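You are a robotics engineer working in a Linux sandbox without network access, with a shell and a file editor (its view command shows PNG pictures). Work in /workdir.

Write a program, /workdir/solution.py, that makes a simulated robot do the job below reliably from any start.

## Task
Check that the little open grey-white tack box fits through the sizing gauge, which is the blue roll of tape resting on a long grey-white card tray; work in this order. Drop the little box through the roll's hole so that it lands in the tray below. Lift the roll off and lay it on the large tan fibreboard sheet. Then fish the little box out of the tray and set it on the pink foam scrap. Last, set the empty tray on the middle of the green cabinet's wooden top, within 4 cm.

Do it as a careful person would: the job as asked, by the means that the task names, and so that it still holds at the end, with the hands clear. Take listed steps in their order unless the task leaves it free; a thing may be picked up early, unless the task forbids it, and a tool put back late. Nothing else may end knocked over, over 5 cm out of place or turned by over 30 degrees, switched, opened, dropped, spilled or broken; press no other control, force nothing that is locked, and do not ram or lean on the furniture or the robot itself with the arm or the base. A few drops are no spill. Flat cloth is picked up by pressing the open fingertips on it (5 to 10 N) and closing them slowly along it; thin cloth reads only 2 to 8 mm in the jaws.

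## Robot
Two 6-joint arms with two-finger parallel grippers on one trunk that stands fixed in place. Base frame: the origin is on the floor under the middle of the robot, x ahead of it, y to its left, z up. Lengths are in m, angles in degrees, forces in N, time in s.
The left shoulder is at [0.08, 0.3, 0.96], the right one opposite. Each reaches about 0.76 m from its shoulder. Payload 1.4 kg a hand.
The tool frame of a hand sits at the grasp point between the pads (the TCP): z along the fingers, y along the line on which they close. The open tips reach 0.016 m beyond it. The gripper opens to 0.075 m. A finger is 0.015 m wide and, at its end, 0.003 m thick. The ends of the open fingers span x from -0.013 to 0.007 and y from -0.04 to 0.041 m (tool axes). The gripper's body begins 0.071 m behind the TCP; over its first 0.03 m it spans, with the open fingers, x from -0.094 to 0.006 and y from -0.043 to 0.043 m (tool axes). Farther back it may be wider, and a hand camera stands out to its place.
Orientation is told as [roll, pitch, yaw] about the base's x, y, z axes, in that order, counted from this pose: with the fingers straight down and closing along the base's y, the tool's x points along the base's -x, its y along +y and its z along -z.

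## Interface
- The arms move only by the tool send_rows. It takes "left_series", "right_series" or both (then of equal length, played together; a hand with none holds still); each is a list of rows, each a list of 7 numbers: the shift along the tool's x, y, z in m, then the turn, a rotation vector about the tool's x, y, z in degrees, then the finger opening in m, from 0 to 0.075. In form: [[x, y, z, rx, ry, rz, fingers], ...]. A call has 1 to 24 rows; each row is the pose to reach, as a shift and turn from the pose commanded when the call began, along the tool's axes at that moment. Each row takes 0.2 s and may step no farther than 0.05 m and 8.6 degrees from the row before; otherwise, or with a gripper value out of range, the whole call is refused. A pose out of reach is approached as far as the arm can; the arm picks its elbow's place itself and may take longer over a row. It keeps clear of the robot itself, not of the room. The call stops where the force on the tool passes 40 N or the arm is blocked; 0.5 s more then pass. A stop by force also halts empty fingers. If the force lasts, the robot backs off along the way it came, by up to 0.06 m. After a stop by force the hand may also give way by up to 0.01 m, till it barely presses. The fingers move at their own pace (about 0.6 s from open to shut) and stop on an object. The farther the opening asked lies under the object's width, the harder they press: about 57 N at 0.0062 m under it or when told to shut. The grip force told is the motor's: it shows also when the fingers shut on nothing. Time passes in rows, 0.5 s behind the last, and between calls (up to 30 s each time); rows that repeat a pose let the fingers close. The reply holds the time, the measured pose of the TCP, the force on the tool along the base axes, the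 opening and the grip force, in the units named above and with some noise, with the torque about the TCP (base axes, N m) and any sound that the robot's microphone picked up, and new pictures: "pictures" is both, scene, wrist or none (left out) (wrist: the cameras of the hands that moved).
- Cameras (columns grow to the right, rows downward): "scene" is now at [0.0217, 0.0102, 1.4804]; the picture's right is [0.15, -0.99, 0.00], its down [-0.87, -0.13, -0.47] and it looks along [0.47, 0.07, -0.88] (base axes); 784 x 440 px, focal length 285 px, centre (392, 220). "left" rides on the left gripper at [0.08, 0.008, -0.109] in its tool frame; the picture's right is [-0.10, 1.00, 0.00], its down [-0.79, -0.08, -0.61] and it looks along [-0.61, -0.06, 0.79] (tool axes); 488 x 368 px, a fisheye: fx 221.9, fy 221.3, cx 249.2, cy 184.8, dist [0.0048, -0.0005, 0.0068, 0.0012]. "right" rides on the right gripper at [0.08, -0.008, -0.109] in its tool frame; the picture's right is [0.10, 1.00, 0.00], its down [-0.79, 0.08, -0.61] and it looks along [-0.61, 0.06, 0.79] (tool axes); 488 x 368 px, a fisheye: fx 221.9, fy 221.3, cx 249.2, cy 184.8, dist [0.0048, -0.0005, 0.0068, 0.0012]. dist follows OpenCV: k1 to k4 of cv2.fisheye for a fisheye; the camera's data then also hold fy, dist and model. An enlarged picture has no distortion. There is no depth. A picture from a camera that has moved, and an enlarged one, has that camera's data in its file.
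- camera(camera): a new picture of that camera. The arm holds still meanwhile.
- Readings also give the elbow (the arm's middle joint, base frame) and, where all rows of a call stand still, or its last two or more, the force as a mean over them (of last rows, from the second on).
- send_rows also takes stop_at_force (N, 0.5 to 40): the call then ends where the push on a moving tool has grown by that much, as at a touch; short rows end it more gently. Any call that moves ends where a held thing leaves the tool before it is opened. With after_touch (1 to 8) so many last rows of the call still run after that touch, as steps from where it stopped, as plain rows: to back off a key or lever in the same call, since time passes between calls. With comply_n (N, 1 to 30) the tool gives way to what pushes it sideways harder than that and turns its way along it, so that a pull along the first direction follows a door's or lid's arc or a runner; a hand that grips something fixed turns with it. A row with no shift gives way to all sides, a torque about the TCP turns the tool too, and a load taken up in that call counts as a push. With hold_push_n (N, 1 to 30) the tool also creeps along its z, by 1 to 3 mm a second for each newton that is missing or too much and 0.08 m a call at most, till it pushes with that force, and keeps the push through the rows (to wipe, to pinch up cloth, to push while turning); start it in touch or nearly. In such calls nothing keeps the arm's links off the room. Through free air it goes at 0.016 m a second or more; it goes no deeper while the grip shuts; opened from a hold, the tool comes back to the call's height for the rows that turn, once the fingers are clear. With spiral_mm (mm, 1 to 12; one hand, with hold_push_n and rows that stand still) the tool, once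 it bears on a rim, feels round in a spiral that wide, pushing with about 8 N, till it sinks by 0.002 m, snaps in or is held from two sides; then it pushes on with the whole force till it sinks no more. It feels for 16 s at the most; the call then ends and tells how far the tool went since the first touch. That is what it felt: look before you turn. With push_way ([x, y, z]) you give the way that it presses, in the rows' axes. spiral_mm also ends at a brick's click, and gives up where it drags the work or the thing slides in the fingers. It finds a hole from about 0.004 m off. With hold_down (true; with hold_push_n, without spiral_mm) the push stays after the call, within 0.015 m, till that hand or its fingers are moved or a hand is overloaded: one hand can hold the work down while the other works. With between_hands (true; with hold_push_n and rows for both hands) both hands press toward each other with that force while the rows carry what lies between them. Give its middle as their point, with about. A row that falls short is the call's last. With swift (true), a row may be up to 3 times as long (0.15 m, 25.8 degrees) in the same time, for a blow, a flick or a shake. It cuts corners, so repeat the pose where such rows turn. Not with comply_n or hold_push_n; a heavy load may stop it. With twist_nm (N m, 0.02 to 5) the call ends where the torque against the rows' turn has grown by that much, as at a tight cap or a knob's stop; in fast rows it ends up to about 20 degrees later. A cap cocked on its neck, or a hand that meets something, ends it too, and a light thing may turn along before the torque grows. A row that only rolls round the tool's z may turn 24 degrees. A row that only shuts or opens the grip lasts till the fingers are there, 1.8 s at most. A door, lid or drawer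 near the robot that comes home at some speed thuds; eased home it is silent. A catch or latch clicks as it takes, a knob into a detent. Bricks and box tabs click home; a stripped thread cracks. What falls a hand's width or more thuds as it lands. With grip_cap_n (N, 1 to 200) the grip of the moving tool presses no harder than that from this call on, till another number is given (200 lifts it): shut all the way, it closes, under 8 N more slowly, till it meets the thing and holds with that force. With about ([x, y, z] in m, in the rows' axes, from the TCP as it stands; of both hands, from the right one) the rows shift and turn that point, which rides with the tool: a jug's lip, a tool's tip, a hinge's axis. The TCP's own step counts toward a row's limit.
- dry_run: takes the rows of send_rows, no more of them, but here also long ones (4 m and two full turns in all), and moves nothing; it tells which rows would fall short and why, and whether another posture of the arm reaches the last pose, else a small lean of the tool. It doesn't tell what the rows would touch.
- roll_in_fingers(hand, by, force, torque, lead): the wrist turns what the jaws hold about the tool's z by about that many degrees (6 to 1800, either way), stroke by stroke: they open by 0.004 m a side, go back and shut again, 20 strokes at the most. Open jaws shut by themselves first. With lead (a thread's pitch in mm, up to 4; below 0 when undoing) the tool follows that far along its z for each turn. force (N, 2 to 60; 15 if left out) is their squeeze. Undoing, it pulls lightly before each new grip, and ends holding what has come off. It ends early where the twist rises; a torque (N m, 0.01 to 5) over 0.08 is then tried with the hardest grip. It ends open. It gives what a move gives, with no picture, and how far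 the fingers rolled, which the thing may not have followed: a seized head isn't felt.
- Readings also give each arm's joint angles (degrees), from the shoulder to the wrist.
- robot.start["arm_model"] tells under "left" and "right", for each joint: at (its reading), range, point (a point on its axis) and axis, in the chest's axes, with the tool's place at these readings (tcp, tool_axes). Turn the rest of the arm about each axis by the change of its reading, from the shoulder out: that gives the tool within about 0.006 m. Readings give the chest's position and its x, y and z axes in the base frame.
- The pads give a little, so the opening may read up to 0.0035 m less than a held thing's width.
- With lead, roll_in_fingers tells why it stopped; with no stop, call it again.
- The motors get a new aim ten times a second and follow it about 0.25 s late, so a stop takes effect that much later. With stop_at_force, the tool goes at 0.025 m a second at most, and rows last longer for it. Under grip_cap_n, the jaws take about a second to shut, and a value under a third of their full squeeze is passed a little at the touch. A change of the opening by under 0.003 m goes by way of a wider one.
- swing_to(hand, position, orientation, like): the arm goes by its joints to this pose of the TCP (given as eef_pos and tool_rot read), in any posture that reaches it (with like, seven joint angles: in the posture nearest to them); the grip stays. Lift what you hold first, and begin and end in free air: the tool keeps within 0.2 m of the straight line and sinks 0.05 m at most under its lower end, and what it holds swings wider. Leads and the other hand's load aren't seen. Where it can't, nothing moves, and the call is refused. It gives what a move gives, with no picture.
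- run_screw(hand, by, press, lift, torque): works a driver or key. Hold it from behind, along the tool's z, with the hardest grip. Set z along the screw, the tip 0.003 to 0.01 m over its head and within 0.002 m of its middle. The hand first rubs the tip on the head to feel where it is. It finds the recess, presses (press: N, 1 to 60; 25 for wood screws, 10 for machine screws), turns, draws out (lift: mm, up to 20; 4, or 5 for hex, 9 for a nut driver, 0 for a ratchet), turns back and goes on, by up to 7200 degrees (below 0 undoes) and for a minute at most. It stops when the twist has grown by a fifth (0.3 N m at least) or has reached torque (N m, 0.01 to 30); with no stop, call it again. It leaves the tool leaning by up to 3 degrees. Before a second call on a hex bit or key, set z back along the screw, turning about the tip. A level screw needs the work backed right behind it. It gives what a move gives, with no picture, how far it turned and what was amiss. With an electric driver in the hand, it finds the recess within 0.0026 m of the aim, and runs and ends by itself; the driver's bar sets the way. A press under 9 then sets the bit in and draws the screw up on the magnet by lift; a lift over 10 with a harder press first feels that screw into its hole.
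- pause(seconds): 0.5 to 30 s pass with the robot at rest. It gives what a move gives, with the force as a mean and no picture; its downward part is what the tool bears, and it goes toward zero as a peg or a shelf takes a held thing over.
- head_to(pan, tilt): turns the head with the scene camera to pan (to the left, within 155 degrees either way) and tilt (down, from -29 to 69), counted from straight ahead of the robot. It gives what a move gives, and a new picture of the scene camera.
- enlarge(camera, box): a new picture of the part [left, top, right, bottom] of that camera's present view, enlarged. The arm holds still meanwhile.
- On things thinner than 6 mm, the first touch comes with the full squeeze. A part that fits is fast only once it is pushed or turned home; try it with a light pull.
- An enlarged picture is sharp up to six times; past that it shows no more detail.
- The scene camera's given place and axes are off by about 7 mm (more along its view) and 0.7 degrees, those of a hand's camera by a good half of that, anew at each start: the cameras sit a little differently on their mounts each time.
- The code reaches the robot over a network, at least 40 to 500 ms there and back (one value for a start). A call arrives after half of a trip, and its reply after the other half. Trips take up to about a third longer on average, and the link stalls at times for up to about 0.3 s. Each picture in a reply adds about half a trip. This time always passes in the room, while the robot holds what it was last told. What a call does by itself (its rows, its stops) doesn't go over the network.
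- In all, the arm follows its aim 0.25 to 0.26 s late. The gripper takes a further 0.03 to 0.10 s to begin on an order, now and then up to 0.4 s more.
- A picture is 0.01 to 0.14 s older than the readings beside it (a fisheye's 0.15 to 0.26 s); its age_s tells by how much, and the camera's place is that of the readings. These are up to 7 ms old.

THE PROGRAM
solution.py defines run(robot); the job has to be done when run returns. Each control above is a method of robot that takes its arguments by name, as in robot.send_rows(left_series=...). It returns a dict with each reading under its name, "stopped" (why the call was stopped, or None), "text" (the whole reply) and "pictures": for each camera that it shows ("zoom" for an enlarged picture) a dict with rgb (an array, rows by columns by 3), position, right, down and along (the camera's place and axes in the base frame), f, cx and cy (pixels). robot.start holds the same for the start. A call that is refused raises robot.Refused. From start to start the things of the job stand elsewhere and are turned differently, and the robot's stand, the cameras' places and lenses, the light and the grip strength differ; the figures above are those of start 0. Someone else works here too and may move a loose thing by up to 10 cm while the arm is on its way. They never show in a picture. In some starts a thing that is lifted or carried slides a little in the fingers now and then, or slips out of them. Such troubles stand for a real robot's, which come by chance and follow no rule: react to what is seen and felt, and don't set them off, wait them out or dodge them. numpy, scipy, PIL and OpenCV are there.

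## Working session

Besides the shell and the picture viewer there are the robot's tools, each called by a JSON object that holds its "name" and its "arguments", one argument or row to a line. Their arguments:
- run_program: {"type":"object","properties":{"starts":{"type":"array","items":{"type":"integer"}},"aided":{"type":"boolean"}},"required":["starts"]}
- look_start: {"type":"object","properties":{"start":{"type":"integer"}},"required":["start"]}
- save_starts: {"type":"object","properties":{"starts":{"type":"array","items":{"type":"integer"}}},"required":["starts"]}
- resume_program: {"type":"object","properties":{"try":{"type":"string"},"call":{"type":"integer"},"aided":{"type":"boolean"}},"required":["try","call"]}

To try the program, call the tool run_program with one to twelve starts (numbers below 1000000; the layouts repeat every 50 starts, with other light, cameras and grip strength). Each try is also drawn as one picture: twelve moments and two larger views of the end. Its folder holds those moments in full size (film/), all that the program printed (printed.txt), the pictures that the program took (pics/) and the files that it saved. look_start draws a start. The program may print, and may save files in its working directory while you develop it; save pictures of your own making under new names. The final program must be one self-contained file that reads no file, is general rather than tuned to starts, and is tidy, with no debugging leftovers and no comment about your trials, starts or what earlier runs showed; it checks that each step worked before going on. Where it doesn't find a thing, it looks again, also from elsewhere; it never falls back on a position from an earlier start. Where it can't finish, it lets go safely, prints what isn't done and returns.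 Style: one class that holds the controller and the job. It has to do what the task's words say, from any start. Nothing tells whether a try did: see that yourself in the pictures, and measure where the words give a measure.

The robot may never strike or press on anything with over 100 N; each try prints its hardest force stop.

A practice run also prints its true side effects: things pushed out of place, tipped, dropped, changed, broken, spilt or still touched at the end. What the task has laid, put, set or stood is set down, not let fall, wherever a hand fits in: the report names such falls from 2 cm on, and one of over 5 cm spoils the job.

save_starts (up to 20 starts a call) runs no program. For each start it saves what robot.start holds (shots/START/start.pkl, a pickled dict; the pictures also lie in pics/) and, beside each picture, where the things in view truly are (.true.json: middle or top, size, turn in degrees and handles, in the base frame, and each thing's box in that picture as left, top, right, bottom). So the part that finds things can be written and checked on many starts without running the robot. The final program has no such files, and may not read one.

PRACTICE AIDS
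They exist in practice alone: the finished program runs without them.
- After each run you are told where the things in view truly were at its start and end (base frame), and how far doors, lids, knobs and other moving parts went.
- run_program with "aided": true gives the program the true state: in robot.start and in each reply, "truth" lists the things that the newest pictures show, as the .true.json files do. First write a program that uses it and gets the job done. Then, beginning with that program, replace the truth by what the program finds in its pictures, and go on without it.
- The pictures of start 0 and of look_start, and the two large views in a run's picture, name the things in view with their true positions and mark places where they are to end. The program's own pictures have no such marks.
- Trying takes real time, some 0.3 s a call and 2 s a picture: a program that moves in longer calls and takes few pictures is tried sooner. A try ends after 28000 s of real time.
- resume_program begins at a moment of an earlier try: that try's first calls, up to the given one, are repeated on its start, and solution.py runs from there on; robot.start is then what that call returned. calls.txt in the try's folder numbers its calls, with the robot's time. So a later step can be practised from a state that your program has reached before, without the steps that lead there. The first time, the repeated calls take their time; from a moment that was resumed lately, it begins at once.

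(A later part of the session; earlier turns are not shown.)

```bash
cd /workdir; sed -n 420,840p dev/main.py
```

```text
            whole, fix = self.head, self.head_fix
        else:
            read, true = self.read_pose(camera), self.hand_pose(camera)
            whole = moved_camera(self.lens[camera], read)
            fix = true @ pose(self.mount.get(camera, np.zeros(3))) @ np.linalg.inv(read)
        frame = np.array(whole["rgb"].shape[1::-1])
        low, high = np.zeros(2), frame
        if centre is not None:
            axes = np.array([whole["right"], whole["down"], whole["along"]])
            pixels = project(moved_camera(whole, fix), centre + radius * np.vstack([axes, -axes]))
            low, high = np.clip(pixels.min(0), 0, frame - 20), np.clip(pixels.max(0), 20, frame)
        if (high - low).min() < 20 or (high - low).max() > 0.55 * frame[0] and camera != "scene" or centre is None:
            result = self.robot.camera(camera=camera)["pictures"][camera]
        else:
            box = [int(value) for value in (*low, *high)]
            result = self.robot.enlarge(camera=camera, box=box)["pictures"]["zoom"]
        result = moved_camera(result, fix)
        if camera != "scene":
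            result.update(tool=true, gap=self.reading[camera + "_finger_gap"])
        return result

    def colour_masks(self, picture):
        """Plan-view masks of the things' colours, judged against the wood in the same picture."""
        pixels = project(picture, self.floor_plan)
        plan = sample(colours(picture["rgb"], 0.8), pixels)
        shown = in_picture(picture, pixels)
        if "top" in self.things:
            depth = self.depth_map("top")
            bare, region = shown & (depth > 0), shown & (depth > -0.04)
        else:
            tape = self.blobs(shown & (plan[..., 1] < np.median(plan[..., 1][shown]) - 0.45), 0.003)
            if not tape:
                return {}
            bare, region = shown & (np.linalg.norm(self.floor_plan - tape[0][1], axis=2) < 0.16), shown
        if not bare.any():
            return {}
        bare &= plan[..., 0] > np.percentile(plan[..., 0][bare], 90) - 0.6
        bright, warm, pink = np.moveaxis(plan - np.median(plan[bare], axis=0), 2, 0)
        foam = (pink > 0.085) & (warm > -0.3) & (bright > -0.6)
        grey = (warm < -0.13) & (warm > -0.5) & (pink > -0.02) & ~foam & (bright > -0.7)
        masks = {"roll": warm < -0.55, "sheet": (warm > 0.17) & (bright > -0.9), "foam": foam,
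                 "top": (warm > -0.11) & (bright > -0.55) & (pink > -0.04), "tray": grey, "box": grey}
        return {name: mask & region for name, mask in masks.items()}

    def blobs(self, mask, least_area):
        """The mask's patches with their middles, the largest first."""
        mask = cv2.morphologyEx(mask.astype(np.uint8), cv2.MORPH_OPEN, np.ones((3, 3), np.uint8))
        count, labels, stats, middles = cv2.connectedComponentsWithStats(mask)
        order = sorted(range(1, count), key=lambda i: -stats[i, cv2.CC_STAT_AREA])
        return [(labels == i, np.array([*(MAP_ORIGIN + CELL * middles[i]), TOP_Z + FLAT]))
                for i in order if stats[i, cv2.CC_STAT_AREA] * CELL ** 2 >= least_area]

    @staticmethod
    def at_level(point, eye, level):
        """A point moved along its line of sight to a height."""
        return eye + (point - eye) * (level - eye[2]) / (point[2] - eye[2])

    def covered(self, picture, names, margin):
        """The cells of the plan view that these solids hide."""
        mask = np.zeros(MAP_SHAPE, np.uint8)
        for name in names:
            if name in self.things:
                points = carry_points(self.things[name], self.shell[name])
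                shadow = [self.at_level(point, picture["position"], TOP_Z) for point in points[::3]]
                cv2.fillConvexPoly(mask, cv2.convexHull(np.round(cells(np.array(shadow))).astype(np.int32)), 1)
        return cv2.dilate(mask, np.ones((2 * int(margin / CELL) + 1,) * 2, np.uint8)) > 0

    # -------------------------------------------------------------------- survey

    def turn_head(self, pan, tilt):
        """Aim the head, find the cabinet top, and correct the camera's place so that the top lies level."""
        self.head = self.robot.head_to(pan=pan, tilt=tilt)["pictures"]["scene"]
        masks = self.colour_masks(self.head)
        patches = self.blobs(masks["top"] | masks["sheet"], 0.1) if masks else []
        if not patches:
            return False
        middle, _, angle = cv2.minAreaRect(np.argwhere(patches[0][0])[:, ::-1].astype(np.float32))
        guess = pose([*(MAP_ORIGIN + CELL * np.array(middle)), TOP_Z - SIZE["top"][2] / 2], turn("z", angle))
        top, quality = self.fit("top", self.head, guess, 0.04, (0.008, 0.5), yaws=(-3, 0, 3, 87, 90, 93))
        if quality < 0.4:
            return False
        eye, level = self.head["position"], levelled(top[:3, :3])
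        fix = level @ top[:3, :3].T
        middle = eye + fix @ (top[:3, 3] - eye)
        shift = self.head["along"] * (guess[2, 3] - middle[2]) / self.head["along"][2]
        self.things["top"] = pose(middle + shift, level)
        self.head_fix = pose(eye - fix @ eye + shift, fix)
        return True

    def survey(self):
        """Park the hands and find everything with the head camera, trying other views for what does not show."""
        for hand in SIDE:
            self.park(hand)
        for name in SOLIDS + FLATS:
            self.things.pop(name, None)
        for attempt, (pan, tilt) in enumerate([(0, 52), (-15, 58), (15, 58), (0, 45)]):
            if attempt > 1:
                for hand in SIDE:
                    self.park(hand, aside=True)
            if (attempt or "top" not in self.things) and not self.turn_head(pan, tilt):
                continue
            overview = self.picture("scene", self.things["top"][:3, 3], 0.37)
            masks, close_ups = self.colour_masks(overview), []
            for name in SOLIDS + FLATS:
                if name in SOLIDS and name not in self.things:
                    self.find_solid(name, overview, masks[name], close_ups)
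                elif name not in self.things:
                    self.find_flat(name, overview, masks[name])
            missing = set(SOLIDS + FLATS) - set(self.things)
            if not missing or missing == {"box"} and self.box_dropped and self.roll_on_tray():
                return

    def find_solid(self, name, overview, mask, close_ups):
        """Check the places where a solid may be in enlarged pictures, and keep the pose that fits."""
        eye, half = overview["position"], SIZE[name][2] / 2
        mask = mask & ~self.covered(overview, SOLIDS, 0.004) & (self.depth_map("top") > -0.012)
        patches = self.blobs(mask, 0.0004 if name == "box" else 0.0025)
        if name == "box":
            brightness = sample(colours(overview["rgb"], 0.8), project(overview, self.floor_plan))[..., 0]
            patches.sort(key=lambda patch: -np.percentile(brightness[patch[0]], 80))
        places = [self.at_level(middle, eye, TOP_Z + half + 0.015 * (name == "roll")) for _, middle in patches[:3]]
        if name == "tray" and self.roll_on_tray():
            places.insert(0, np.array([*self.things["roll"][:2, 3], TOP_Z + half]))
        if name == "box" and "tray" in self.things:
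            inside = carry_points(self.things["tray"], np.array([[x, 0, -0.004] for x in (0, -0.035, 0.035)]))
            places = [*inside, *places] if self.box_dropped else [*places, *inside]
        rests = [np.eye(3)]
        if name == "box":
            rests += [turn("x", 180), turn("x", 90), turn("y", 90)]
        best, best_quality = None, 0.45
        for rest, place in itertools.product(rests, places):
            upright = rest[2, 2] > 0.5
            close_up = next((picture for centre, picture in close_ups
                             if np.linalg.norm((centre - place)[:2]) + self.radius(name) < 0.085), None)
            if close_up is None:
                close_up = self.picture("scene", place, 0.085)
                close_ups.append((place, close_up))
            yaws = np.arange(0, 180 if abs(rest[2, 2]) > 0.5 else 360, 10 if name == "box" else 6)
            frame, quality = self.fit(name, close_up, pose(place, rest), 0.03, UNREST[name], yaws)
            quality -= 0.0 if upright else 0.25
            if quality > best_quality and self.supported(name, frame):
                best, best_quality = self.resting(name, frame, eye), quality
            if best_quality > 0.66:
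                break
        if best is not None:
            self.things[name] = best

    def supported(self, name, frame):
        """Whether a fitted pose lies over the top, at a height where the thing can rest."""
        bottom = carry_points(frame, self.shell[name])[:, 2].min() - TOP_Z
        return self.on_map(self.depth_map("top"), frame[:3, 3]) > -0.01 and -0.025 < bottom < 0.075

    def resting(self, name, frame, eye):
        """A fitted pose put down, along its line of sight, on what lies under it."""
        rotation = levelled(frame[:3, :3]) if lean(frame[:3, :3]) < 8 else frame[:3, :3]
        drop = -(self.shell[name] @ rotation[2]).min()
        levels = [TOP_Z + FLAT * any(self.on_map(self.depth_map(flat), frame[:3, 3]) > 0
                                     for flat in FLATS if flat in self.things)]
        if name == "roll":
            levels.append(TOP_Z + SIZE["tray"][2])
        if name == "box":
            for other in ("tray", "roll"):
                if other in self.things:
                    over = local_points(self.things[other], frame[None, :3, 3]) * [1, 1, 0]
                    if self.solid_distance(other, over, hollow=False)[0] < 0:
                        levels.append(self.height(other))
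                        levels[0] += TRAY_FLOOR * (other == "tray")
        level = min(levels, key=lambda z: abs(z + drop - frame[2, 3]))
        if lean(rotation) > 1 and frame[2, 3] - drop > levels[0] + 0.01:
            return frame
        return pose(self.at_level(frame[:3, 3], eye, level + drop), rotation)

    def find_flat(self, name, overview, mask):
        """Trace a flat thing; where less of it shows than before, lay its known outline over what does."""
        hidden = self.covered(overview, SOLIDS, 0.004)
        patches = self.blobs(mask & ~hidden & (self.depth_map("top") > (-0.04 if name == "sheet" else -0.01)), 0.0003)
        if not patches:
            return
        patch = np.any([part for part, middle in patches if np.linalg.norm(middle - patches[0][1]) < 0.17], axis=0)
        known = self.outline.get(name)
        if known is not None and patch.sum() * CELL ** 2 < 0.93 * cv2.contourArea(known[:, :2].astype(np.float32)):
            self.things[name] = self.overlay(name, patch, hidden)
        else:
            self.trace(name, overview, patch)

    def overlay(self, name, patch, hidden):
        """The pose at which a flat thing's outline covers most of a patch and least of what else shows."""
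        half = int(self.radius(name) / CELL) + 1
        corner = np.round(np.argwhere(patch).mean(0)).astype(int)
        score = np.pad(np.where(patch, 1, hidden - 1.0).astype(np.float32), 2 * half)
        score = score[corner[0]:corner[0] + 4 * half + 1, corner[1]:corner[1] + 4 * half + 1]
        fits = []
        for rotation in turn("z", np.arange(0.0, 360.0, 3.0)):
            shape = np.zeros((2 * half + 1,) * 2, np.float32)
            cv2.fillPoly(shape, [np.round((self.outline[name] @ rotation.T)[:, :2] / CELL + half).astype(np.int32)], 1)
            _, best, _, place = cv2.minMaxLoc(cv2.matchTemplate(score, shape, cv2.TM_CCORR))
            middle = MAP_ORIGIN + CELL * (corner[::-1] + place - half)
            fits.append((best, pose([*middle, TOP_Z + FLAT], rotation)))
        return max(fits, key=lambda pair: pair[0])[1]

    def trace(self, name, overview, patch):
        """Take a flat thing's outline from its patch, sharpened on the picture's edges."""
        contours = cv2.findContours(patch.astype(np.uint8), cv2.RETR_EXTERNAL, cv2.CHAIN_APPROX_NONE)[0]
        contour = contours[0] if len(contours) == 1 else cv2.convexHull(np.vstack(contours))
        ring = MAP_ORIGIN + CELL * contour[::-1 if cv2.contourArea(contour, True) < 0 else 1, 0]
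        ring = np.vstack([ring, ring[:1]])
        along = np.r_[0, np.cumsum(np.linalg.norm(np.diff(ring, axis=0), axis=1))]
        marks = np.linspace(0, along[-1], 80, endpoint=False)
        points = np.c_[np.interp(marks, along, ring[:, 0]), np.interp(marks, along, ring[:, 1]),
                       np.full(len(marks), TOP_Z + FLAT)]
        outward = np.cross(unit(np.roll(points, -1, 0) - np.roll(points, 1, 0)), UP)
        pixels = project(overview, points)
        normals = unit(project(overview, points + 1e-4 * outward) - pixels)
        pixels, _ = self.snap({"colours": colours(overview["rgb"], 0.8)}, pixels, normals,
                              np.full(len(marks), EDGE_KIND[name]), 3)
        eye = overview["position"]
        points = np.array([self.at_level(eye + ray, eye, TOP_Z + FLAT) for ray in rays(overview, pixels)])
        moments = cv2.moments(points[:, :2].astype(np.float32))
        middle = np.array([moments["m10"] / moments["m00"], moments["m01"] / moments["m00"], TOP_Z + FLAT])
        self.things[name], self.outline[name] = pose(middle), points - middle

    # ---------------------------------------------------------- looks from a hand

    def calibrate_camera(self, hand):
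        """Find where the hand's camera sits on its mount, from the fingertips in its picture."""
        tips = self.hand_pose(hand) @ pose(TIP)
        picture = self.picture(hand, tips[:3, 3], 0.058)
        start = self.search(hand, picture, [tips], 0.012)[0]
        frame, quality = self.refine(hand, picture, start, tips, [0.005] * 3 + [0.4] * 3)
        if quality > 0.5:
            self.mount[hand] = tips[:3, :3].T @ (tips[:3, 3] - frame[:3, 3])

    def look_at(self, hand, name):
        """Correct where the hand is from a thing seen near its surveyed place.  False if it is not there.

        The tray stands in for a box that lies in it.  After failed attempts, the look is wider and less strict.
        """
        landmark = "tray" if name == "box" and self.box_in_tray() else name
        known, reach, strict = self.things[landmark], 0.055 if self.missed else 0.035, len(self.missed) < 2
        picture = self.picture(hand, known[:3, 3], self.radius(landmark) + reach - 0.01)
        spread = (0.006, 2.0) if name in FLATS else (0.015, 5.0)
        seen, quality = self.fit(landmark, picture, known, reach, spread, (0, -7, 7), (0, -0.012, 0.012))
        fix = known @ np.linalg.inv(seen)
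        tool = fix @ picture["tool"]
        if (quality < (0.6 if strict and name in SOLIDS else 0.45) or np.linalg.norm(twist(fix[:3, :3])) > 14
                or np.linalg.norm((tool - picture["tool"])[:3, 3]) > reach):
            return False
        self.set_hand_pose(hand, tool)
        if landmark == name or not strict:
            return True
        picture, box = {**moved_camera(picture, fix), "tool": tool}, self.things[name]
        return self.refine(name, picture, box, box, [0.003, 0.003, 0.001, 1.0, 1.0, 3.0])[1] > 0.33

    def look_in_hand(self, hand):
        """Measure how the held thing sits in the fingers, where it can only slide along the pads and swing on them."""
        _, name, seat = self.held
        tool = self.hand_pose(hand)
        picture = self.picture(hand, (tool @ seat)[:3, 3], self.radius(name) + 0.015)
        guesses = [tool @ pose(PIVOT, turn("y", swing)) @ pose(-PIVOT) @ seat for swing in (0, -10, 10, -22, 22)]
        spread = [0.004, 0.001, 0.004, 1.5, 8.0, 1.5]
        fits = [self.refine(name, picture, start, guesses[0], spread, tool[:3, :3])
                for start in [guesses[0], *self.search(name, picture, guesses, 0.012)]]
        counts = [len(self.seen_edges(name, frame, picture, picture)[0]) for frame, _ in fits]
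        scores = [quality * np.sqrt(count / (max(counts) + 1)) - 10 * np.linalg.norm((frame - guesses[0])[:3, 3])
                  - 0.008 * np.linalg.norm(twist(frame[:3, :3] @ guesses[0][:3, :3].T))
                  for (frame, quality), count in zip(fits, counts)]
        seen, quality = fits[np.argmax(scores)]
        if quality > 0.45:
            self.held = (hand, name, np.linalg.inv(tool) @ seen)
            self.things[name] = seen

    # -------------------------------------------------------------------- motion

    @staticmethod
    def shoulder(hand):
        return np.array([0.06, 0.3 * SIDE[hand], 0.96])

    def read_pose(self, hand):
        rotation = Rotation.from_euler("xyz", self.reading[hand + "_tool_rot"], degrees=True).as_matrix()
        return pose(self.reading[hand + "_eef_pos"], rotation @ DOWN)

    def arm_plane(self, hand, tools):
        away = tools[..., :3, 3] - self.shoulder(hand)
        return turn("z", np.degrees(np.arctan2(away[..., 1], away[..., 0])))

    def biased(self, hand, tools, sign=1):
        """What the readings say when the hand truly stands at these poses; with sign -1, the reverse."""
        offset, rotation = self.bias[hand]
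        plane = self.arm_plane(hand, tools)
        rotation = plane @ (rotation if sign > 0 else rotation.T) @ np.swapaxes(plane, -1, -2)
        return pose(tools[..., :3, 3] + sign * plane @ offset, rotation @ tools[..., :3, :3])

    def hand_pose(self, hand):
        return self.biased(hand, self.read_pose(hand), -1)

    def set_hand_pose(self, hand, tool):
        read = self.read_pose(hand)
        plane = self.arm_plane(hand, read)
        self.bias[hand] = (plane.T @ (read[:3, 3] - tool[:3, 3]), plane.T @ read[:3, :3] @ tool[:3, :3].T @ plane)
        if self.held:
            self.things[self.held[1]] = tool @ self.held[2]

    def posture(self, hand, tools):
        """Inverse kinematics: the stretch left in the arm, the wrist's pitch, and the least room to any joint limit."""
        tools = self.biased(hand, tools)
        wrist = pose(tools[..., :3, 3] + tools[..., :3, :3] @ [-0.044, 0, -0.1664])
        plane = np.swapaxes(self.arm_plane(hand, wrist), -1, -2)
        axes = plane @ tools[..., :3, :3]
        out, _, rise = np.moveaxis((plane @ (wrist[..., :3, 3] - self.shoulder(hand))[..., None])[..., 0], -1, 0)
        slope = np.arctan2(axes[..., 2, 2], axes[..., 0, 2])
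        out, rise = out - 0.02 - 0.074 * np.cos(slope), rise - 0.074 * np.sin(slope)
        upper, fore, span = 0.264, 0.2522, np.hypot(out, rise)
        bend = np.arccos(np.clip((span ** 2 - upper ** 2 - fore ** 2) / (2 * upper * fore), -1, 1))
        lift = np.arctan2(rise, out) + np.arctan2(fore * np.sin(bend), upper + fore * np.cos(bend))
        pitch = np.degrees(lift - bend - slope) - 13.76
        across = axes[..., 0, :] * np.sin(slope)[..., None] - axes[..., 2, :] * np.cos(slope)[..., None]
        roll = np.degrees(np.arctan2(across[..., 1], across[..., 0]))
        yaw = np.degrees(np.arcsin(np.clip(axes[..., 1, 2], -1, 1)))
        room = np.minimum.reduce([88 - np.abs(pitch), 118 - np.abs(roll), 70 - np.abs(yaw), 160 - np.degrees(bend)])
        return upper + fore - span, pitch, room

    def send(self, hand, aims, **options):
        """Command a series of poses as read.  False if the arm was stopped or fell short."""
        self.parked.discard(hand)
        for first in range(0, len(aims), 24):
            chunk = aims[first:first + 24]
            steps = np.linalg.inv(self.aim[hand]) @ chunk
            rows = np.c_[steps[:, :3, 3], twist(steps[:, :3, :3]), np.full(len(steps), self.gap[hand])]
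            self.reading = self.robot.send_rows(**{hand + "_series": rows.tolist()}, **options)
            self.aim[hand], stopped = chunk[-1], self.reading["stopped"]
            if stopped:
                break
        self.settle(hand)
        if self.held:
            self.things[self.held[1]] = self.hand_pose(self.held[0]) @ self.held[2]
        if stopped or np.linalg.norm((self.read_pose(hand) - self.aim[hand])[:3, 3]) > 0.03:
            self.aim[hand], self.trim[hand] = self.read_pose(hand), np.zeros(3)
            return False
        return True

    def settle(self, hand):
        """Wait till the soft arm has come to rest, so that readings and pictures agree."""
        for _ in range(6):
            before = self.read_pose(hand)
            self.reading = self.robot.pause(seconds=0.5)
            if np.linalg.norm((self.read_pose(hand) - before)[:3, 3]) < 0.002:
                break

    @staticmethod
    def between(start, end, step):
        """Poses from one to another, at most step and 6 degrees apart, never turning through the wrist's back."""
        angles = [Rotation.from_matrix(p[:3, :3] @ DOWN).as_euler("ZXY", degrees=True) for p in (start, end)]
        count = int(max(np.linalg.norm(end[:3, 3] - start[:3, 3]) / step, np.linalg.norm(angles[1] - angles[0]) / 6)) + 1
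        rotations = Rotation.from_euler("ZXY", np.linspace(*angles, count + 1)[1:], degrees=True).as_matrix()
        return pose(np.linspace(start[:3, 3], end[:3, 3], count + 1)[1:], rotations @ DOWN)

    def within_reach(self, hand, tools):
        """The poses, drawn toward the shoulder or tilted outward where the arm could not take them."""
        tools = tools.copy()
        for _ in range(40):
            stretch, pitch, _ = self.posture(hand, tools)
            far, steep = stretch < 0.002, pitch > 86
            if not (far | steep).any():
                break
            plane = self.arm_plane(hand, tools)
            tools[..., :3, 3] -= 0.002 * plane[..., :3, 0] * far[..., None]
            outward = plane @ turn("y", -1.0 * steep) @ np.swapaxes(plane, -1, -2)
            tools[..., :3, :3] = outward @ tools[..., :3, :3]
        return tools

    def follow(self, hand, tools, step, **options):
        """Move through true poses."""
        stops = [self.aim[hand], *shifted(self.biased(hand, tools), self.trim[hand])]
        return self.send(hand, np.vstack([self.between(a, b, step) for a, b in zip(stops, stops[1:])]), **options)

    def approach(self, hand, tool, tolerance, tries=3, **options):
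        """Move straight to a nearby pose, then make up for what the joints' friction holds back."""
        gain, last = np.full(3, 0.8), np.zeros(3)
        for _ in range(tries + 1):
            if not self.follow(hand, tool[None], 0.012, **options):
                return False
            miss = tool[:3, 3] - self.hand_pose(hand)[:3, 3]
            if np.linalg.norm(miss[:2]) < tolerance[0] and abs(miss[2]) < tolerance[1]:
                break
            overshot = miss * last < 0
            gain[overshot] *= (last / (last - miss + 1e-9))[overshot]
            self.trim[hand], last = np.clip(self.trim[hand] + gain * miss, -0.014, 0.014), miss
        return True

    def travel(self, hand, goal):
        """Move to a pose, rising no higher on the way than the things on the top require."""
        start = self.hand_pose(hand)
        margin = 0.012 if self.held else 0.03
        for rise in np.arange(0, 0.13, 0.015):
            level = max(start[2, 3], goal[2, 3]) + rise
            high = [shifted(frame, UP * (level - frame[2, 3])) for frame in (start, goal)]
            across = self.within_reach(hand, self.between(*high, 0.015))
            if self.clearance(across, self.gap[hand], *(self.held or ())[1:]).min() > margin:
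                break
        way = [self.within_reach(hand, self.between(start, high[0], 0.02)) if level > start[2, 3] + 0.004 else [],
               self.within_reach(hand, self.between(*high, 0.028 if self.held else 0.04)),
               self.within_reach(hand, self.between(high[1], goal, 0.02)) if level > goal[2, 3] + 0.004 else []]
        self.trim[hand] = np.zeros(3)
        return self.follow(hand, np.array([frame for part in way for frame in part]), 0.048)

    def rise(self, hand, by):
        start = self.hand_pose(hand)
        return self.follow(hand, self.within_reach(hand, self.between(start, shifted(start, UP * by), 0.015)), 0.03)

    def grip(self, hand, gap, **options):
        self.gap[hand] = gap
        self.send(hand, self.aim[hand][None], **options)
        return self.reading[hand + "_finger_gap"]

    def park(self, hand, aside=False):
        """Take an empty hand out of the head camera's view of the top."""
        if hand in self.parked and not aside:
            return
        goal = pose([0.22 if aside else 0.28, 0.3 * SIDE[hand], 1.0], turn("y", -25) @ DOWN)
        for _ in range(3):
            low = 0.97 - self.hand_pose(hand)[2, 3]
```

```bash
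cd /workdir; sed -n 840,1244p dev/main.py; cat dev/tail.py
```

```text
            low = 0.97 - self.hand_pose(hand)[2, 3]
            if (low < 0.01 or self.rise(hand, low)) and self.travel(hand, goal):
                break
        self.parked.add(hand)

    # ------------------------------------------------------------------ planning

    def clearance(self, tools, gap, own=None, seat=None):
        """For each tool pose, the least room that the hand and what it carries have to the solids.

        Only the hand's own thing may come between the fingers.  With a seat, it is carried there.
        """
        carried = None if seat is None else own
        room = np.full(len(tools), 0.05)
        for name in SOLIDS:
            if name in self.things and name != carried:
                points = carry_points(self.things[name], self.shell[name])
                points = points[points[:, 2] > self.things[name][2, 3]]
                room = np.minimum(room, self.hand_distance(local_points(tools, points), gap, name == own).min(-1))
                if carried:
                    inside = local_points(tools @ seat, points)
                    room = np.minimum(room, self.solid_distance(carried, inside, hollow=False).min(-1))
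        return np.minimum(room, self.camera_room(tools, carried))

    def camera_room(self, tools, carried=None):
        """The room under the hand's camera and the back of its body."""
        camera = carry_points(tools, CAMERA[None])[:, 0]
        heel = carry_points(tools, np.array([[-0.094, y, -0.064] for y in (-0.07, 0.07)]))
        room = np.minimum(camera[:, 2] - CAMERA_RADIUS, heel[..., 2].min(-1)) - TOP_Z
        for name in SOLIDS:
            if name in self.things and name != carried:
                distance = self.solid_distance(name, local_points(self.things[name], camera), hollow=False)
                room = np.minimum(room, distance - CAMERA_RADIUS - 0.004)
        return room

    def reach_cost(self, hand, tools, lift, carried=None):
        """How poorly the arm suits each pose and a straight lift from it; infinite where it cannot."""
        stretch, _, room = self.posture(hand, tools)
        raised_stretch, _, raised_room = self.posture(hand, shifted(tools, UP * lift))
        stretch, room = np.minimum(stretch, raised_stretch), np.minimum(room, raised_room)
        camera = self.camera_room(tools, carried)
        other = np.linalg.norm(tools[:, :2, 3] - [0.28, -0.3 * SIDE[hand]], axis=1)
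        possible = ((stretch > 0.002) & (room > 3) & (camera > 0.005) & (other > 0.21)
                    & (carry_points(tools, CAMERA[None])[:, 0, 0] > 0.16))
        tilt = np.degrees(np.arctan2(-tools[:, 2, 0], -tools[:, 2, 2]))
        cost = (1.5 * np.maximum(1 - stretch / 0.03, 0) ** 2 + np.maximum(1 - room / 25, 0) ** 2
                + 3 * np.maximum(1 - camera / 0.025, 0) ** 2 + ((tilt - 24) / 35) ** 2)
        return np.where(possible, cost, np.inf)

    @staticmethod
    def room_cost(room):
        return np.where(room > -0.002, 4 * np.maximum(1 - room / 0.007, 0) ** 2, np.inf)

    def holds(self, name):
        """Where a solid can be held: point between the tips at its middle height, closing way, width, openings, cost."""
        frame, size = self.things[name], SIZE[name]
        middle = frame[:3, 3]
        if name == "roll":
            for out in circle(24) @ frame[:3, :3].T:
                for sign in (-1, 1):
                    yield middle + out * (size[0] - WALL[name]) / 2, sign * out, WALL[name], (0.046,), 0.0
            return
        up = np.abs(frame[2, :3]).argmax()
        for close, run in itertools.permutations({0, 1, 2} - {up}):
            way, along = frame[:3, close], frame[:3, run]
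            for sign in (-1, 1):
                if name == "box":
                    openings = [min(OPEN, size[close] + spare) for spare in (0.03, 0.016, 0.011)]
                    for share in (0, -0.15, 0.15, -0.3, 0.3):
                        cost = 0.5 * (size[close] > 0.04) + 8 * share ** 2
                        yield middle + along * share * size[run], sign * way, size[close], openings, cost
                if frame[2, 2] > 0.7:
                    shares = (0, -0.2, 0.2) if name == "box" else (0, -0.15, 0.15, -0.3, 0.3)
                    for side, share in itertools.product((-1, 1), shares):
                        out = (size[close] - WALL[name]) / 2 - 0.6 * TAPER[name]
                        point = middle + way * side * out + along * share * size[run]
                        square = sign * unit(way - frame[:3, 2] * side * np.tan(np.radians(FLARE[name])))
                        if name == "box":
                            yield point, square, WALL[name], (0.016, 0.011), 2.0 + 8 * share ** 2
                        else:
                            yield point, square, WALL[name], (0.03,), 0.3 * (close == 0) + 4 * share ** 2

    def grasps(self, name):
        """The grasps of a solid that an arm can take, cheapest first: cost, hand, tool pose, opening, width."""
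        frame = self.things[name]
        thickness = np.abs(frame[2, :3]) @ SIZE[name] if lean(frame[:3, :3]) < 1 else SIZE[name][2]
        found = []
        for point, way, width, openings, cost in self.holds(name):
            depth = min(0.019, thickness - (0.005 if width == WALL[name] else 0.003))
            depth -= 0.006 * np.abs(np.sin(np.radians(TILTS)))[:, None]
            forward = unit(np.cross(way, UP))
            rotations = np.c_[forward, way, np.cross(forward, way)] @ turn("y", -TILTS) @ DOWN
            tips = point + UP * (thickness / 2 - depth) + forward * 0.55 * depth * np.tan(np.radians(TILTS))[:, None]
            tools = pose(tips - rotations @ TIP, rotations)
            lift = self.free_level(name) - tips[0, 2]
            for missed in self.missed:
                alike = np.linalg.norm(twist(rotations @ missed[:3, :3].T), axis=1) < 20
                cost = cost + 1.5 * (alike & (np.linalg.norm((tools - missed)[:, :3, 3], axis=1) < 0.012))
            costs = {hand: cost + self.reach_cost(hand, tools, lift) for hand in SIDE}
            if not np.isfinite(list(costs.values())).any():
                continue
            rooms = np.array([self.room_cost(self.clearance(tools, opening, name)) + 0.15 * k
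                              for k, opening in enumerate(openings)])
            for hand, total in costs.items():
                total = total + rooms.min(0)
                found += [(total[i], hand, tools[i], openings[rooms[:, i].argmin()], width)
                          for i in np.flatnonzero(np.isfinite(total))]
        return sorted(found, key=lambda grasp: grasp[0])

    def free_level(self, name):
        """The height above which fingers are clear of a thing and of whatever it lies in."""
        if name == "box" and "tray" in self.things and self.box_in_tray():
            return self.height("tray")
        return self.height(name)

    def spots(self, name, goal):
        """Where a thing's bottom may come for a goal, what each spot costs, and the cost of covering each cell."""
        top = self.depth_map("top")
        cover = 20.0 * (top < 0)
        for flat in FLATS:
            if flat in self.things:
                inside = self.depth_map(flat) > 0
                cover += 5.0 * ~inside if flat == goal else 8.0 * inside
        if goal == "roll":
            depths = np.array([0.022, 0.018, 0.014, 0.010])
            points = np.array([[*self.things["roll"][:2, 3], self.height("roll") - depth] for depth in depths])
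            return points, (depths[0] - depths) * 80, np.zeros(MAP_SHAPE)
        if goal in SIDE:
            points = self.floor_plan[::12, ::12].reshape(-1, 3) - UP * FLAT
            points = points[self.on_map(top, points) > self.radius(name) + 0.03]
            for other in SOLIDS:
                if other != name and other in self.things:
                    distance = self.solid_distance(other, local_points(self.things[other], points), hollow=False)
                    points = points[distance > self.radius(name) + 0.02]
            reach = {hand: np.linalg.norm((points - self.shoulder(hand))[:, :2], axis=1) for hand in SIDE}
            cost = ((reach[goal] - 0.45) / 0.06) ** 2 + (np.maximum(np.maximum(*reach.values()) - 0.55, 0) / 0.06) ** 2
            cost += self.on_map(cover, points)
            best = np.argsort(cost)[:40]
            return points[best], cost[best], cover
        middle = self.things[goal][:3, 3]
        step = 0.01 if goal == "sheet" else 0.007
        offsets = np.array([[x, y, 0] for x, y in itertools.product(np.arange(-9, 10) * step, repeat=2)])
        distance = np.linalg.norm(offsets, axis=1)
        cost = (distance / (2.4 * step)) ** 2
        if goal == "top":
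            points, allowed = middle * [1, 1, 0] + UP * TOP_Z + offsets, distance < 0.026
        else:
            points = middle + offsets
            depth = self.on_map(self.depth_map(goal), points)
            cost += 400 * np.maximum(MARGIN[goal] + 0.008 - depth, 0)
            allowed = (depth > 0.6 * MARGIN[goal]) & (self.on_map(top, points) > 0.5 * self.radius(name))
            cover += 4.0 * (np.linalg.norm(self.floor_plan - self.things["top"][:3, 3], axis=2) < 0.075)
        return points[allowed], cost[allowed], cover

    def placement(self, hand, name, seat, opening, goal, spots, limit=np.inf, near=None):
        """The cheapest tool pose that puts a thing, held as seat tells, at a goal: cost and pose, or None."""
        points, point_cost, cover = spots
        headings = np.arange(-150.0, 151.0, 5.0 if goal == "roll" else 10.0)
        sideways = np.degrees(np.arcsin(seat[1, 2])) if abs(seat[1, 2]) < 0.4 else 0.0
        tilt_rotations = turn("x", sideways) @ turn("y", -TILTS) @ DOWN
        leans = np.degrees(np.arccos(np.clip((tilt_rotations @ seat[:3, :3])[:, 2, 2], -1, 1)))
        lean_cost = self.lean_cost(name, goal, leans)
        usable = np.isfinite(lean_cost)
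        if not usable.any() or not len(points):
            return None
        rotations = (turn("z", headings)[:, None] @ tilt_rotations[usable]).reshape(-1, 3, 3)
        turned = rotations @ seat[:3, :3]
        cost = np.tile(lean_cost[usable], len(headings))
        if goal == "roll":
            cost += (1 - (turned[:, :, 0] @ self.things["tray"][:3, 0]) ** 2) ** 0.7 * 8
        if near is not None:
            cost += np.linalg.norm(twist(rotations @ near[:3, :3].T), axis=1) / 30
        cost = cost[:, None] + point_cost
        which, where = np.nonzero(cost < limit)
        if not len(which):
            return None
        drop = -(turned[:, 2] @ self.shell[name].T).min(1)
        fingers = rotations[:, 2] @ (TIP - seat[:3, 3]) - 0.007 * np.abs(rotations[:, 2, 0])
        frames = pose(points[where] + UP * np.maximum(drop, -fingers)[which, None], turned[which])
        tools = frames @ np.linalg.inv(seat)
        cost = cost[which, where] + self.reach_cost(hand, tools, 0.025 if goal == "roll" else 0.012, name)
        order = np.argsort(cost)
        best = None
        footprint = np.vstack([self.shell[name][::8] * share for share in (1.0, 0.6)])
        for first in range(0, len(order), 150):
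            batch = order[first:first + 150]
            batch = batch[cost[batch] < limit]
            if not len(batch):
                break
            room = self.clearance(tools[batch], opening, name, seat) - (0.0 if goal == "roll" else 0.008)
            total = (cost[batch] + self.room_cost(room)
                     + self.on_map(cover, carry_points(frames[batch], footprint)).mean(1))
            if total.min() < limit:
                limit = total.min()
                best = (limit, tools[batch[total.argmin()]])
        return best

    @staticmethod
    def lean_cost(name, goal, leans):
        """The cost of letting a thing go at these angles from upright."""
        most = 14 if goal == "roll" else 36 if name == "box" else 22
        cost = np.where(leans < most, (leans / (5 if goal == "roll" else 9)) ** 2, np.inf)
        if name == "box" and goal in SIDE and leans.min() > most:
            return np.where(np.abs(leans - 90) < 16, 4 + ((leans - 90) / 9) ** 2, np.inf)
        return cost

    def plan(self, name, goal):
        """The best grasp for taking a thing to a goal, with that goal.

        Where that would be a strain, the thing first goes to a free spot, for the arm nearer the goal to take it anew.
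        """
        grasps = self.grasps(name)
        helper = min(SIDE, key=lambda hand: np.linalg.norm(self.things[goal][:3, 3] - self.shoulder(hand)))
        choices = [(goal, 18.0), (helper, 25.0), (goal, 60.0)]
        for aim, limit in choices[::2] + choices[1:2] if self.relayed else choices:
            spots, best = self.spots(name, aim), None
            for cost, hand, tool, opening, width in grasps[:400]:
                if cost >= limit:
                    break
                seat = np.linalg.inv(tool) @ self.things[name]
                result = self.placement(hand, name, seat, self.release_gap(width), aim, spots, limit - cost)
                if result:
                    best, limit = (hand, tool, opening, width, aim), cost + result[0]
            if best:
                return best
        return None

    @staticmethod
    def release_gap(width):
        return width + (0.009 if width > 0.03 else 0.016)

    # -------------------------------------------------------------- manipulation

    def pick(self, name, hand, tool, opening, width):
        """Take a thing by a planned grasp and lift it clear.  True if it is in the fingers."""
        clear = self.free_level(name) - (tool @ pose(TIP))[2, 3]
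        above = lambda height: self.within_reach(hand, shifted(tool, UP * (clear + height)))
        reachable = lambda: np.isfinite(self.reach_cost(hand, tool[None], clear - 0.01)[0])
        self.gap[hand] = opening if hand in self.mount else 0.06
        if not self.travel(hand, above(0.045)):
            return False
        if hand not in self.mount:
            self.calibrate_camera(hand)
        if not (self.look_at(hand, name) and reachable()):
            return False
        self.gap[hand] = opening
        for _ in range(3):
            if not self.approach(hand, above(0.014), (0.004, 0.01), 1):
                return False
            before = self.hand_pose(hand)
            if not (self.look_at(hand, name) and reachable()):
                return False
            if np.linalg.norm((self.hand_pose(hand) - before)[:2, 3]) < 0.004:
                break
        if not (self.approach(hand, above(0.008), (0.0015, 0.005))
                and self.approach(hand, tool, (0.003, 0.0025), 2, stop_at_force=20)):
            return False
        gap = self.grip(hand, 0.0, grip_cap_n=40 if name == "roll" else 25)
        too_thick = gap > width + (0.006 if name == "roll" else 0.002 if width == WALL[name] else 0.0)
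        if too_thick or not self.holding(hand, width):
            self.grip(hand, opening)
            return False
        self.held = (hand, name, np.linalg.inv(tool) @ self.things[name])
        if not (self.rise(hand, clear + 0.018) and self.holding(hand, width)):
            return False
        self.look_in_hand(hand)
        return True

    def holding(self, hand, width):
        return self.reading[hand + "_finger_gap"] > max(0.0008, width - 0.01) and self.reading[hand + "_grip_force"] > 4

    def place(self, name, hand, width, goal):
        """Carry the held thing to its goal, line it up there by sight, and let it go."""
        opening = self.release_gap(width)
        sunk = lambda tool: (self.height("roll") - carry_points(tool @ self.held[2], self.shell[name])[:, 2].min()
                             if goal == "roll" else 0.0)
        tool = None
        for height in (0.03, 0.012, None) if goal == "roll" else (0.025, None):
            result = self.placement(hand, name, self.held[2], opening, goal, self.spots(name, goal), near=tool)
            if result is None:
                return False
            tool = result[1]
            if height is None:
                break
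            hover = self.within_reach(hand, shifted(tool, UP * (sunk(tool) + height)))
            far = np.linalg.norm((hover - self.hand_pose(hand))[:2, 3]) > 0.025
            if not (self.travel(hand, hover) if far else self.approach(hand, hover, (0.002, 0.006), 1)):
                return False
            if not self.holding(hand, width):
                return False
            self.look_in_hand(hand)
            if goal in ("roll", *FLATS) and not self.look_at(hand, goal) and (goal == "roll" or not self.missed):
                return False
        hover = self.within_reach(hand, shifted(tool, UP * (sunk(tool) + 0.009)))
        if not self.approach(hand, hover, (0.0015 if goal == "roll" else 0.004, 0.005)):
            return False
        if goal == "roll":
            if not self.approach(hand, tool, (0.003, 0.005), 2, stop_at_force=20):
                return False
            self.box_dropped = True
        else:
            self.lower(hand, tool)
        self.let_go(hand, opening)
        return True

    def lower(self, hand, tool):
        """Sink past the pose at which the held thing touches down, till it has swung level on the pads and stands."""
        _, name, seat = self.held
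        frame, pivot = tool @ seat, (tool @ pose(PIVOT))[:3, 3]
        points = carry_points(frame, self.shell[name])
        level = pivot[2] + ((points - pivot) @ (levelled(frame[:3, :3]) @ frame[:3, :3].T)[2]).min()
        fingers = (tool @ pose(TIP))[2, 3] - 0.007 * abs(tool[2, 0]) - 0.002
        sink = min(min(level, fingers) - points[:, 2].min(), self.camera_room(tool[None], name)[0] - 0.006)
        goal = shifted(tool, -UP * (max(sink, 0.0) + 0.003))
        for _ in range(2):
            arrived = self.approach(hand, goal, (0.006, 0.004), 1, stop_at_force=15)
            if arrived or self.hand_pose(hand)[2, 3] < goal[2, 3] + 0.006:
                break

    def let_go(self, hand, opening):
        self.held = None
        self.grip(hand, opening)
        self.rise(hand, 0.04)

    def give_up(self, hand, name, width):
        """After a failed move, stand whatever is still held on a free spot and open the fingers."""
        if self.held and self.holding(hand, width):
            opening = self.release_gap(width)
            for goal in (hand, *SIDE):
                result = self.placement(hand, name, self.held[2], opening, goal, self.spots(name, goal))
                if result and self.travel(hand, self.within_reach(hand, shifted(result[1], 0.02 * UP))):
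                    self.lower(hand, result[1])
                    break
        if self.held:
            self.let_go(hand, self.release_gap(width))

    def transfer(self, name, goal):
        """One attempt to take a thing to its goal.  False if no way to do so is in reach."""
        plan = self.plan(name, goal)
        if plan is None:
            return False
        hand, tool, opening, width, aim = plan
        if not (self.pick(name, hand, tool, opening, width) and self.place(name, hand, width, aim)):
            self.missed.append(tool)
            self.give_up(hand, name, width)
        elif aim != goal:
            self.relayed = True
        return True

    # ----------------------------------------------------------------------- job

    def roll_on_tray(self):
        return "roll" in self.things and self.height("roll") > TOP_Z + 0.04

    def box_in_tray(self):
        if "box" not in self.things:
            return self.box_dropped
        x, y, z = local_points(self.things["tray"], self.things["box"][None, :3, 3])[0]
        return abs(x) < SIZE["tray"][0] / 2 - 0.008 and abs(y) < SIZE["tray"][1] / 2 - 0.008 and z < 0.014

    def is_done(self, name, goal, strictness=1.0):
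        """Whether the last survey shows a thing at its goal: in the tray, or standing level and well inside."""
        if not {"top", "tray", goal} <= set(self.things):
            return False
        if goal == "roll":
            return self.box_in_tray()
        if name not in self.things or name == "box" and self.box_in_tray():
            return False
        frame = self.things[name]
        upright = abs(frame[2, 2]) if name == "roll" else frame[2, 2]
        if upright < 0.98 or self.height(name) > TOP_Z + SIZE[name][2] + 0.01:
            return False
        if goal == "top":
            return np.linalg.norm((frame - self.things["top"])[:2, 3]) < 0.04 - 0.012 * strictness
        return self.on_map(self.depth_map(goal), frame[:3, 3]) > MARGIN[goal] * strictness

    def do_step(self, name, goal):
        """Act and survey again until a step is seen to be done."""
        self.missed, self.relayed = [], False
        for _ in range(8):
            if self.is_done(name, goal):
                return True
            if not ({"top", "tray", name, goal} <= set(self.things) and self.transfer(name, goal)):
                break
            self.survey()
            if goal == "roll":
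                self.box_dropped = "box" not in self.things or self.is_done(name, goal)
        return self.is_done(name, goal, 0.4)

    def work(self):
        steps = [("box", "roll", "drop the box through the roll into the tray"),
                 ("roll", "sheet", "lay the roll on the fibreboard sheet"),
                 ("box", "foam", "set the box on the foam scrap"),
                 ("tray", "top", "set the tray on the middle of the top")]
        self.survey()
        for index, (name, goal, _) in enumerate(steps + steps[1:]):
            if not self.do_step(name, goal):
                left = steps[index:] if index < len(steps) else [steps[index - len(steps) + 1]]
                print("Not done: " + "; ".join(words for _, _, words in left) + ".")
                return
        print("Done: the box passed the gauge, and roll, box and tray are in their places.")


def run(robot):
    Gauger(robot).work()


# ---- dev harness
import pickle, time, traceback
LOG=open('log.txt','w',buffering=1)
def log(*a): print(*a,file=LOG)
NAMES={'small tack box':'box','white card tray':'tray','tan fibreboard sheet':'sheet','pink foam offcut':'foam','green cabinet worktop':'top','masking tape':'roll'}
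class Spy:
    def __init__(s, robot): s.r=robot; s.start=robot.start; s.Refused=robot.Refused; s.n=0; s.calls=[]; s.truth={}
    def __getattr__(s, k):
        f=getattr(s.r,k)
        def g(**kw):
            r=f(**kw); s.n+=1
            s.calls.append((s.n,k,kw,{a:b for a,b in r.items() if a!='pictures'}))
            if r.get('pictures'): s.truth={NAMES[t['name']]:t for t in r.get('truth',[]) if t['name'] in NAMES}
            if r.get('stopped'): log(f'[{s.n}] STOP', r['stopped'])
            snd=[l for l in r['text'].split('\n') if 'sound' in l or 'hear' in l]
            if snd: log(f'[{s.n}]',snd)
            return r
        return g
def _f(T): return 'None' if T is None else '(%.3f %.3f %.3f y%.0f t%.0f)'%(*T[:3,3],np.degrees(np.arctan2(T[1,0],T[0,0])),np.degrees(np.arccos(np.clip(T[2,2],-1,1))))
def _t(T): return '(%.3f %.3f %.3f h%.0f s%.0f t%.0f)'%(*T[:3,3],*(Rotation.from_matrix(T[:3,:3]@DOWN).as_euler('ZXY',degrees=True)*[1,1,-1]))
def _v(v,k=1e3): return '['+' '.join('%.1f'%(x*k) for x in v)+']'
class Dev(Gauger):
    k=0;fits=[]
    def p(s,*a): log(f'[{s.robot.n}]',*a)
    def err(s,name):
        t=s.robot.truth.get(name)
        if not t or name not in s.things or 'centre' not in t: return ''
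        return 'ERR'+_v(s.things[name][:3,3]-t['centre'])+'t%d'%t.get('tilt',0)
    def fit(s,name,picture,guess,*a,**kw):
        T,q=super().fit(name,picture,guess,*a,**kw)
        s.lastq=q
        s.fits.append(dict(n=s.robot.n,name=name,picture=picture,guess=guess,a=a,kw=kw,T=T,q=q,things=dict(s.things),outline=dict(s.outline)))
        return T,q
    qs=[]
    def refine(s,name,picture,frame,prior,*a):
        T,q=super().refine(name,picture,frame,prior,*a);s.qs.append(q)
        if len(a)==2 and frame is prior and s.held: s.fits.append(dict(n=s.robot.n,name=name,picture=picture,guess=prior,a=('hand',),kw={},T=T,q=q,things=dict(s.things),outline=dict(s.outline)))
        return T,q
    def survey(s):
        n=s.robot.n;r=super().survey(); s.p('survey',len(s.things)==6 or 'False',s.robot.n-n,' '.join(k+_f(v)+(s.err(k) if k in SOLIDS else '') for k,v in s.things.items())); return r
    def plan(s,name,goal):
        t=time.time();r=super().plan(name,goal); s.p('plan',name,goal,r and (r[0],_t(r[1]),round(float(r[2]),3),float(r[3]),r[4]),'%.1fs'%(time.time()-t)); return r
    def calibrate_camera(s,hand):
        super().calibrate_camera(hand); s.p('  mount',hand,_v(s.mount.get(hand,np.full(3,np.nan))))
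    def look_at(s,hand,name,*a,**kw):
        A=s.hand_pose(hand);r=super().look_at(hand,name,*a,**kw);B=s.hand_pose(hand)
        s.p('  look',name,r,'q%.2f'%s.lastq,'b%.2f'%s.qs[-1] if name=='box' and s.box_in_tray() else '',_v((B-A)[:3,3]),_v(twist(B[:3,:3]@A[:3,:3].T),1),'bias',_v(s.bias[hand][0]),_v(twist(s.bias[hand][1]),1),s.err(s.held[1]) if s.held else ''); return r
    def look_in_hand(s,hand,*a,**kw):
        A=s.held[2];r=super().look_in_hand(hand,*a,**kw);B=s.held[2]
        s.p('  inhand',B is not A,'q%.2f'%max(s.qs[-5:]),_v((B-A)[:3,3]),_v(twist(B[:3,:3]@A[:3,:3].T),1),'gap',s.reading[hand+'_finger_gap'],s.err(s.held[1])); return r
    def approach(s,hand,tool,*a,**kw):
        n=s.robot.n;r=super().approach(hand,tool,*a,**kw)
        s.p('    appr',r,_t(tool),'miss',_v((s.hand_pose(hand)-tool)[:3,3]),'calls',s.robot.n-n,'F',_v(s.reading[hand+'_force'],1)); return r
    def grip(s,hand,gap,**kw):
        r=super().grip(hand,gap,**kw); s.p('  grip',round(gap,3),r,s.reading[hand+'_grip_force']); return r
    def let_go(s,hand,*a):
        if 'truth' in s.robot.start:
            s.robot.camera(camera=hand); t=s.robot.truth.get(s.held[1]); s.p('  letgo',s.held[1],s.err(s.held[1]),t and (t['centre'],t['foot_top_z'],t['yaw']))
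        return super().let_go(hand,*a)
    def give_up(s,*a):
        s.p('GIVE UP',a[:2]);print('GIVE UP',s.robot.n,a[:2]); return super().give_up(*a)
def run(robot):
    d=Dev(Spy(robot));t=time.time()
    try:
        d.work()
        #EXTRA
    except Exception: traceback.print_exc(file=__import__('sys').stdout)
    pickle.dump(d.fits,open('fits.pkl','wb'));pickle.dump(d.robot.calls,open('calls.pkl','wb'))
```

```bash
cd /workdir; cat dev/t18.py; nproc; dev/mk; cd dev; (python t18.py 0.02 7 21 39 29 17 6 9 25 38 > t18_p.txt 2>&1 &) ; python t18.py -0.02 7 21 39 29 17 6 9 25 38 > t18_m.txt 2>&1; sleep 15; cut -c1-220 t18_p.txt t18_m.txt
```

```text
from show import *
import glob,time,os
np.set_printoptions(precision=3,suppress=True,linewidth=200)
if not os.path.exists('layouts.pkl'):
    Ls={}
    for run in sorted(glob.glob('../runs/0*')):
        try: F=pickle.load(open(run+'/fits.pkl','rb'));f=next(f for f in F if 'tool' in f['picture'] and len(f['things'])==6)
        except Exception as e: continue
        Ls[int(run.split('start')[1].split('_')[0])%50]=(f['things'],f['outline'])
    pickle.dump(Ls,open('layouts.pkl','wb'));print(sorted(Ls))
Ls=pickle.load(open('layouts.pkl','rb'))
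dx=float(sys.argv[1]);sel=[int(a) for a in sys.argv[2:]] or sorted(Ls)
for k in sel:
    g=blank();g.things={n:shifted(T,np.array([dx,0,0])) for n,T in Ls[k][0].items()};g.outline=Ls[k][1];o=[];t=time.time()
    for name,goal in (('box','roll'),('roll','sheet'),('box','foam'),('tray','top')):
        g.relayed=False
        for _ in range(3):
            p=g.plan(name,goal)
            if p is None: o.append('%s NONE'%name);break
            hand,tool,opening,width,aim=p;seat=np.linalg.inv(tool)@g.things[name]
            gc=next(c[0] for c in g.grasps(name) if c[1]==hand and np.allclose(c[2],tool))
            c,T=g.placement(hand,name,seat,g.release_gap(width),aim,g.spots(name,aim));W=T@seat
            g.things[name]=pose([*W[:2,3],TOP_Z+SIZE[name][2]/2+(.004 if aim=='roll' else 0)],levelled(W[:3,:3]))
            e='' if aim not in g.things or aim=='roll' else ' o%.0f'%(np.linalg.norm((W-g.things[aim])[:2,3])*1e3)
            if aim in FLATS: e+=' d%.0f/%.0f'%(g.on_map(g.depth_map(aim),W[:3,3])*1e3,g.depth_map(aim).max()*1e3)
            o.append('%s>%s %s c%.0f t%.0f l%.0f%s'%(name[0],aim[:2],hand[0],gc+c,np.degrees(np.arccos(-T[2,2])),lean(W[:3,:3]),e))
            if aim==goal: break
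            g.relayed=True
    print(k,' | '.join(o),'%.0fs'%(time.time()-t),flush=True)
2
7 b>ro l c6 t52 l4 | r>sh l c2 t48 l2 o0 d62/64 | b>ri l c7 t46 l2 | b>fo r c14 t50 l4 o42 d13/28 | t>to l c4 t53 l6 o16 27s
21 b>ro r c10 t50 l4 | r>sh r c8 t54 l8 o41 d44/63 | b>fo r c5 t42 l0 o0 d24/28 | t>to r c2 t51 l4 o7 7s
7 b>ro l c4 t48 l2 | r>sh l c1 t42 l0 o0 d62/64 | b>fo r c10 t48 l0 o14 d21/28 | t>to l c1 t47 l0 o0 5s
21 b>ro r c8 t48 l2 | r>sh r c4 t50 l4 o22 d56/63 | b>fo r c3 t42 l0 o0 d24/28 | t>to r c1 t47 l0 o0 4s
39 b>ro r c1 t38 l0 | r>sh r c6 t52 l6 o41 d46/63 | b>fo r c4 t38 l4 o0 d27/30 | t>to r c1 t43 l0 o0 7s
29 b>ro l c4 t48 l2 | r>sh l c1 t38 l0 o0 d63/64 | b>fo r c5 t50 l8 o7 d26/29 | t>to l c0 t32 l0 o0 1s
17 b>ro r c1 t38 l0 | r>sh l c1 t42 l0 o0 d62/63 | b>fo r c6 t48 l6 o7 d23/29 | t>to r c1 t39 l0 o0 3s
6 b>ro r c2 t38 l0 | r>sh l c1 t34 l0 o0 d62/63 | b>fo r c6 t48 l2 o0 d24/27 | t>to l c0 t36 l0 o0 4s
9 b>ro r c2 t42 l0 | r>sh r c2 t48 l2 o10 d61/63 | b>fo r c4 t38 l0 o0 d26/29 | t>to r c1 t47 l0 o0 2s
25 b>ro r c2 t42 l0 | r>sh r c1 t42 l0 o0 d60/62 | b>fo r c4 t42 l0 o0 d25/28 | t>to r c2 t49 l2 o7 2s
38 b>ro l c2 t38 l0 | r>sh l c0 t26 l0 o0 d63/64 | b>fo r c3 t46 l8 o0 d26/29 | t>to l c0 t24 l0 o0 2s
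```

```bash
cd /workdir/dev; sleep 60; cut -c1-220 t18_p.txt
```

```text
7 b>ro l c6 t52 l4 | r>sh l c2 t48 l2 o0 d62/64 | b>ri l c7 t46 l2 | b>fo r c14 t50 l4 o42 d13/28 | t>to l c4 t53 l6 o16 27s
21 b>ro r c10 t50 l4 | r>sh r c8 t54 l8 o41 d44/63 | b>fo r c5 t42 l0 o0 d24/28 | t>to r c2 t51 l4 o7 7s
39 b>ro r c2 t46 l0 | r>sh r c15 t56 l14 o64 d40/63 | b>fo r c5 t46 l4 o0 d27/30 | t>to r c2 t49 l2 o7 12s
29 b>ro r c5 t50 l4 | r>sh l c1 t46 l0 o0 d63/64 | b>ri r c4 t46 l4 | b>fo r c11 t52 l10 o14 d18/29 | t>to l c1 t36 l0 o0 16s
17 b>ro r c2 t46 l0 | r>sh l c2 t48 l2 o0 d62/63 | b>fo r c10 t50 l8 o14 d20/29 | t>to r c1 t43 l0 o0 4s
6 b>ro r c2 t46 l0 | r>sh l c1 t42 l0 o0 d62/63 | b>fo r c9 t50 l8 o10 d24/27 | t>to l c1 t43 l4 o0 3s
9 b>ro r c2 t48 l2 | r>sh r c4 t52 l6 o22 d56/63 | b>fo r c4 t46 l0 o0 d26/29 | t>to r c2 t51 l4 o7 3s
25 b>ro r c3 t48 l2 | r>sh r c2 t46 l2 o0 d60/62 | b>fo r c4 t46 l0 o7 d23/28 | t>to r c4 t53 l6 o16 2s
38 b>ro l c3 t38 l0 | r>sh l c1 t30 l0 o0 d63/64 | b>fo r c8 t50 l8 o7 d24/29 | t>to l c0 t28 l0 o0 4s
```

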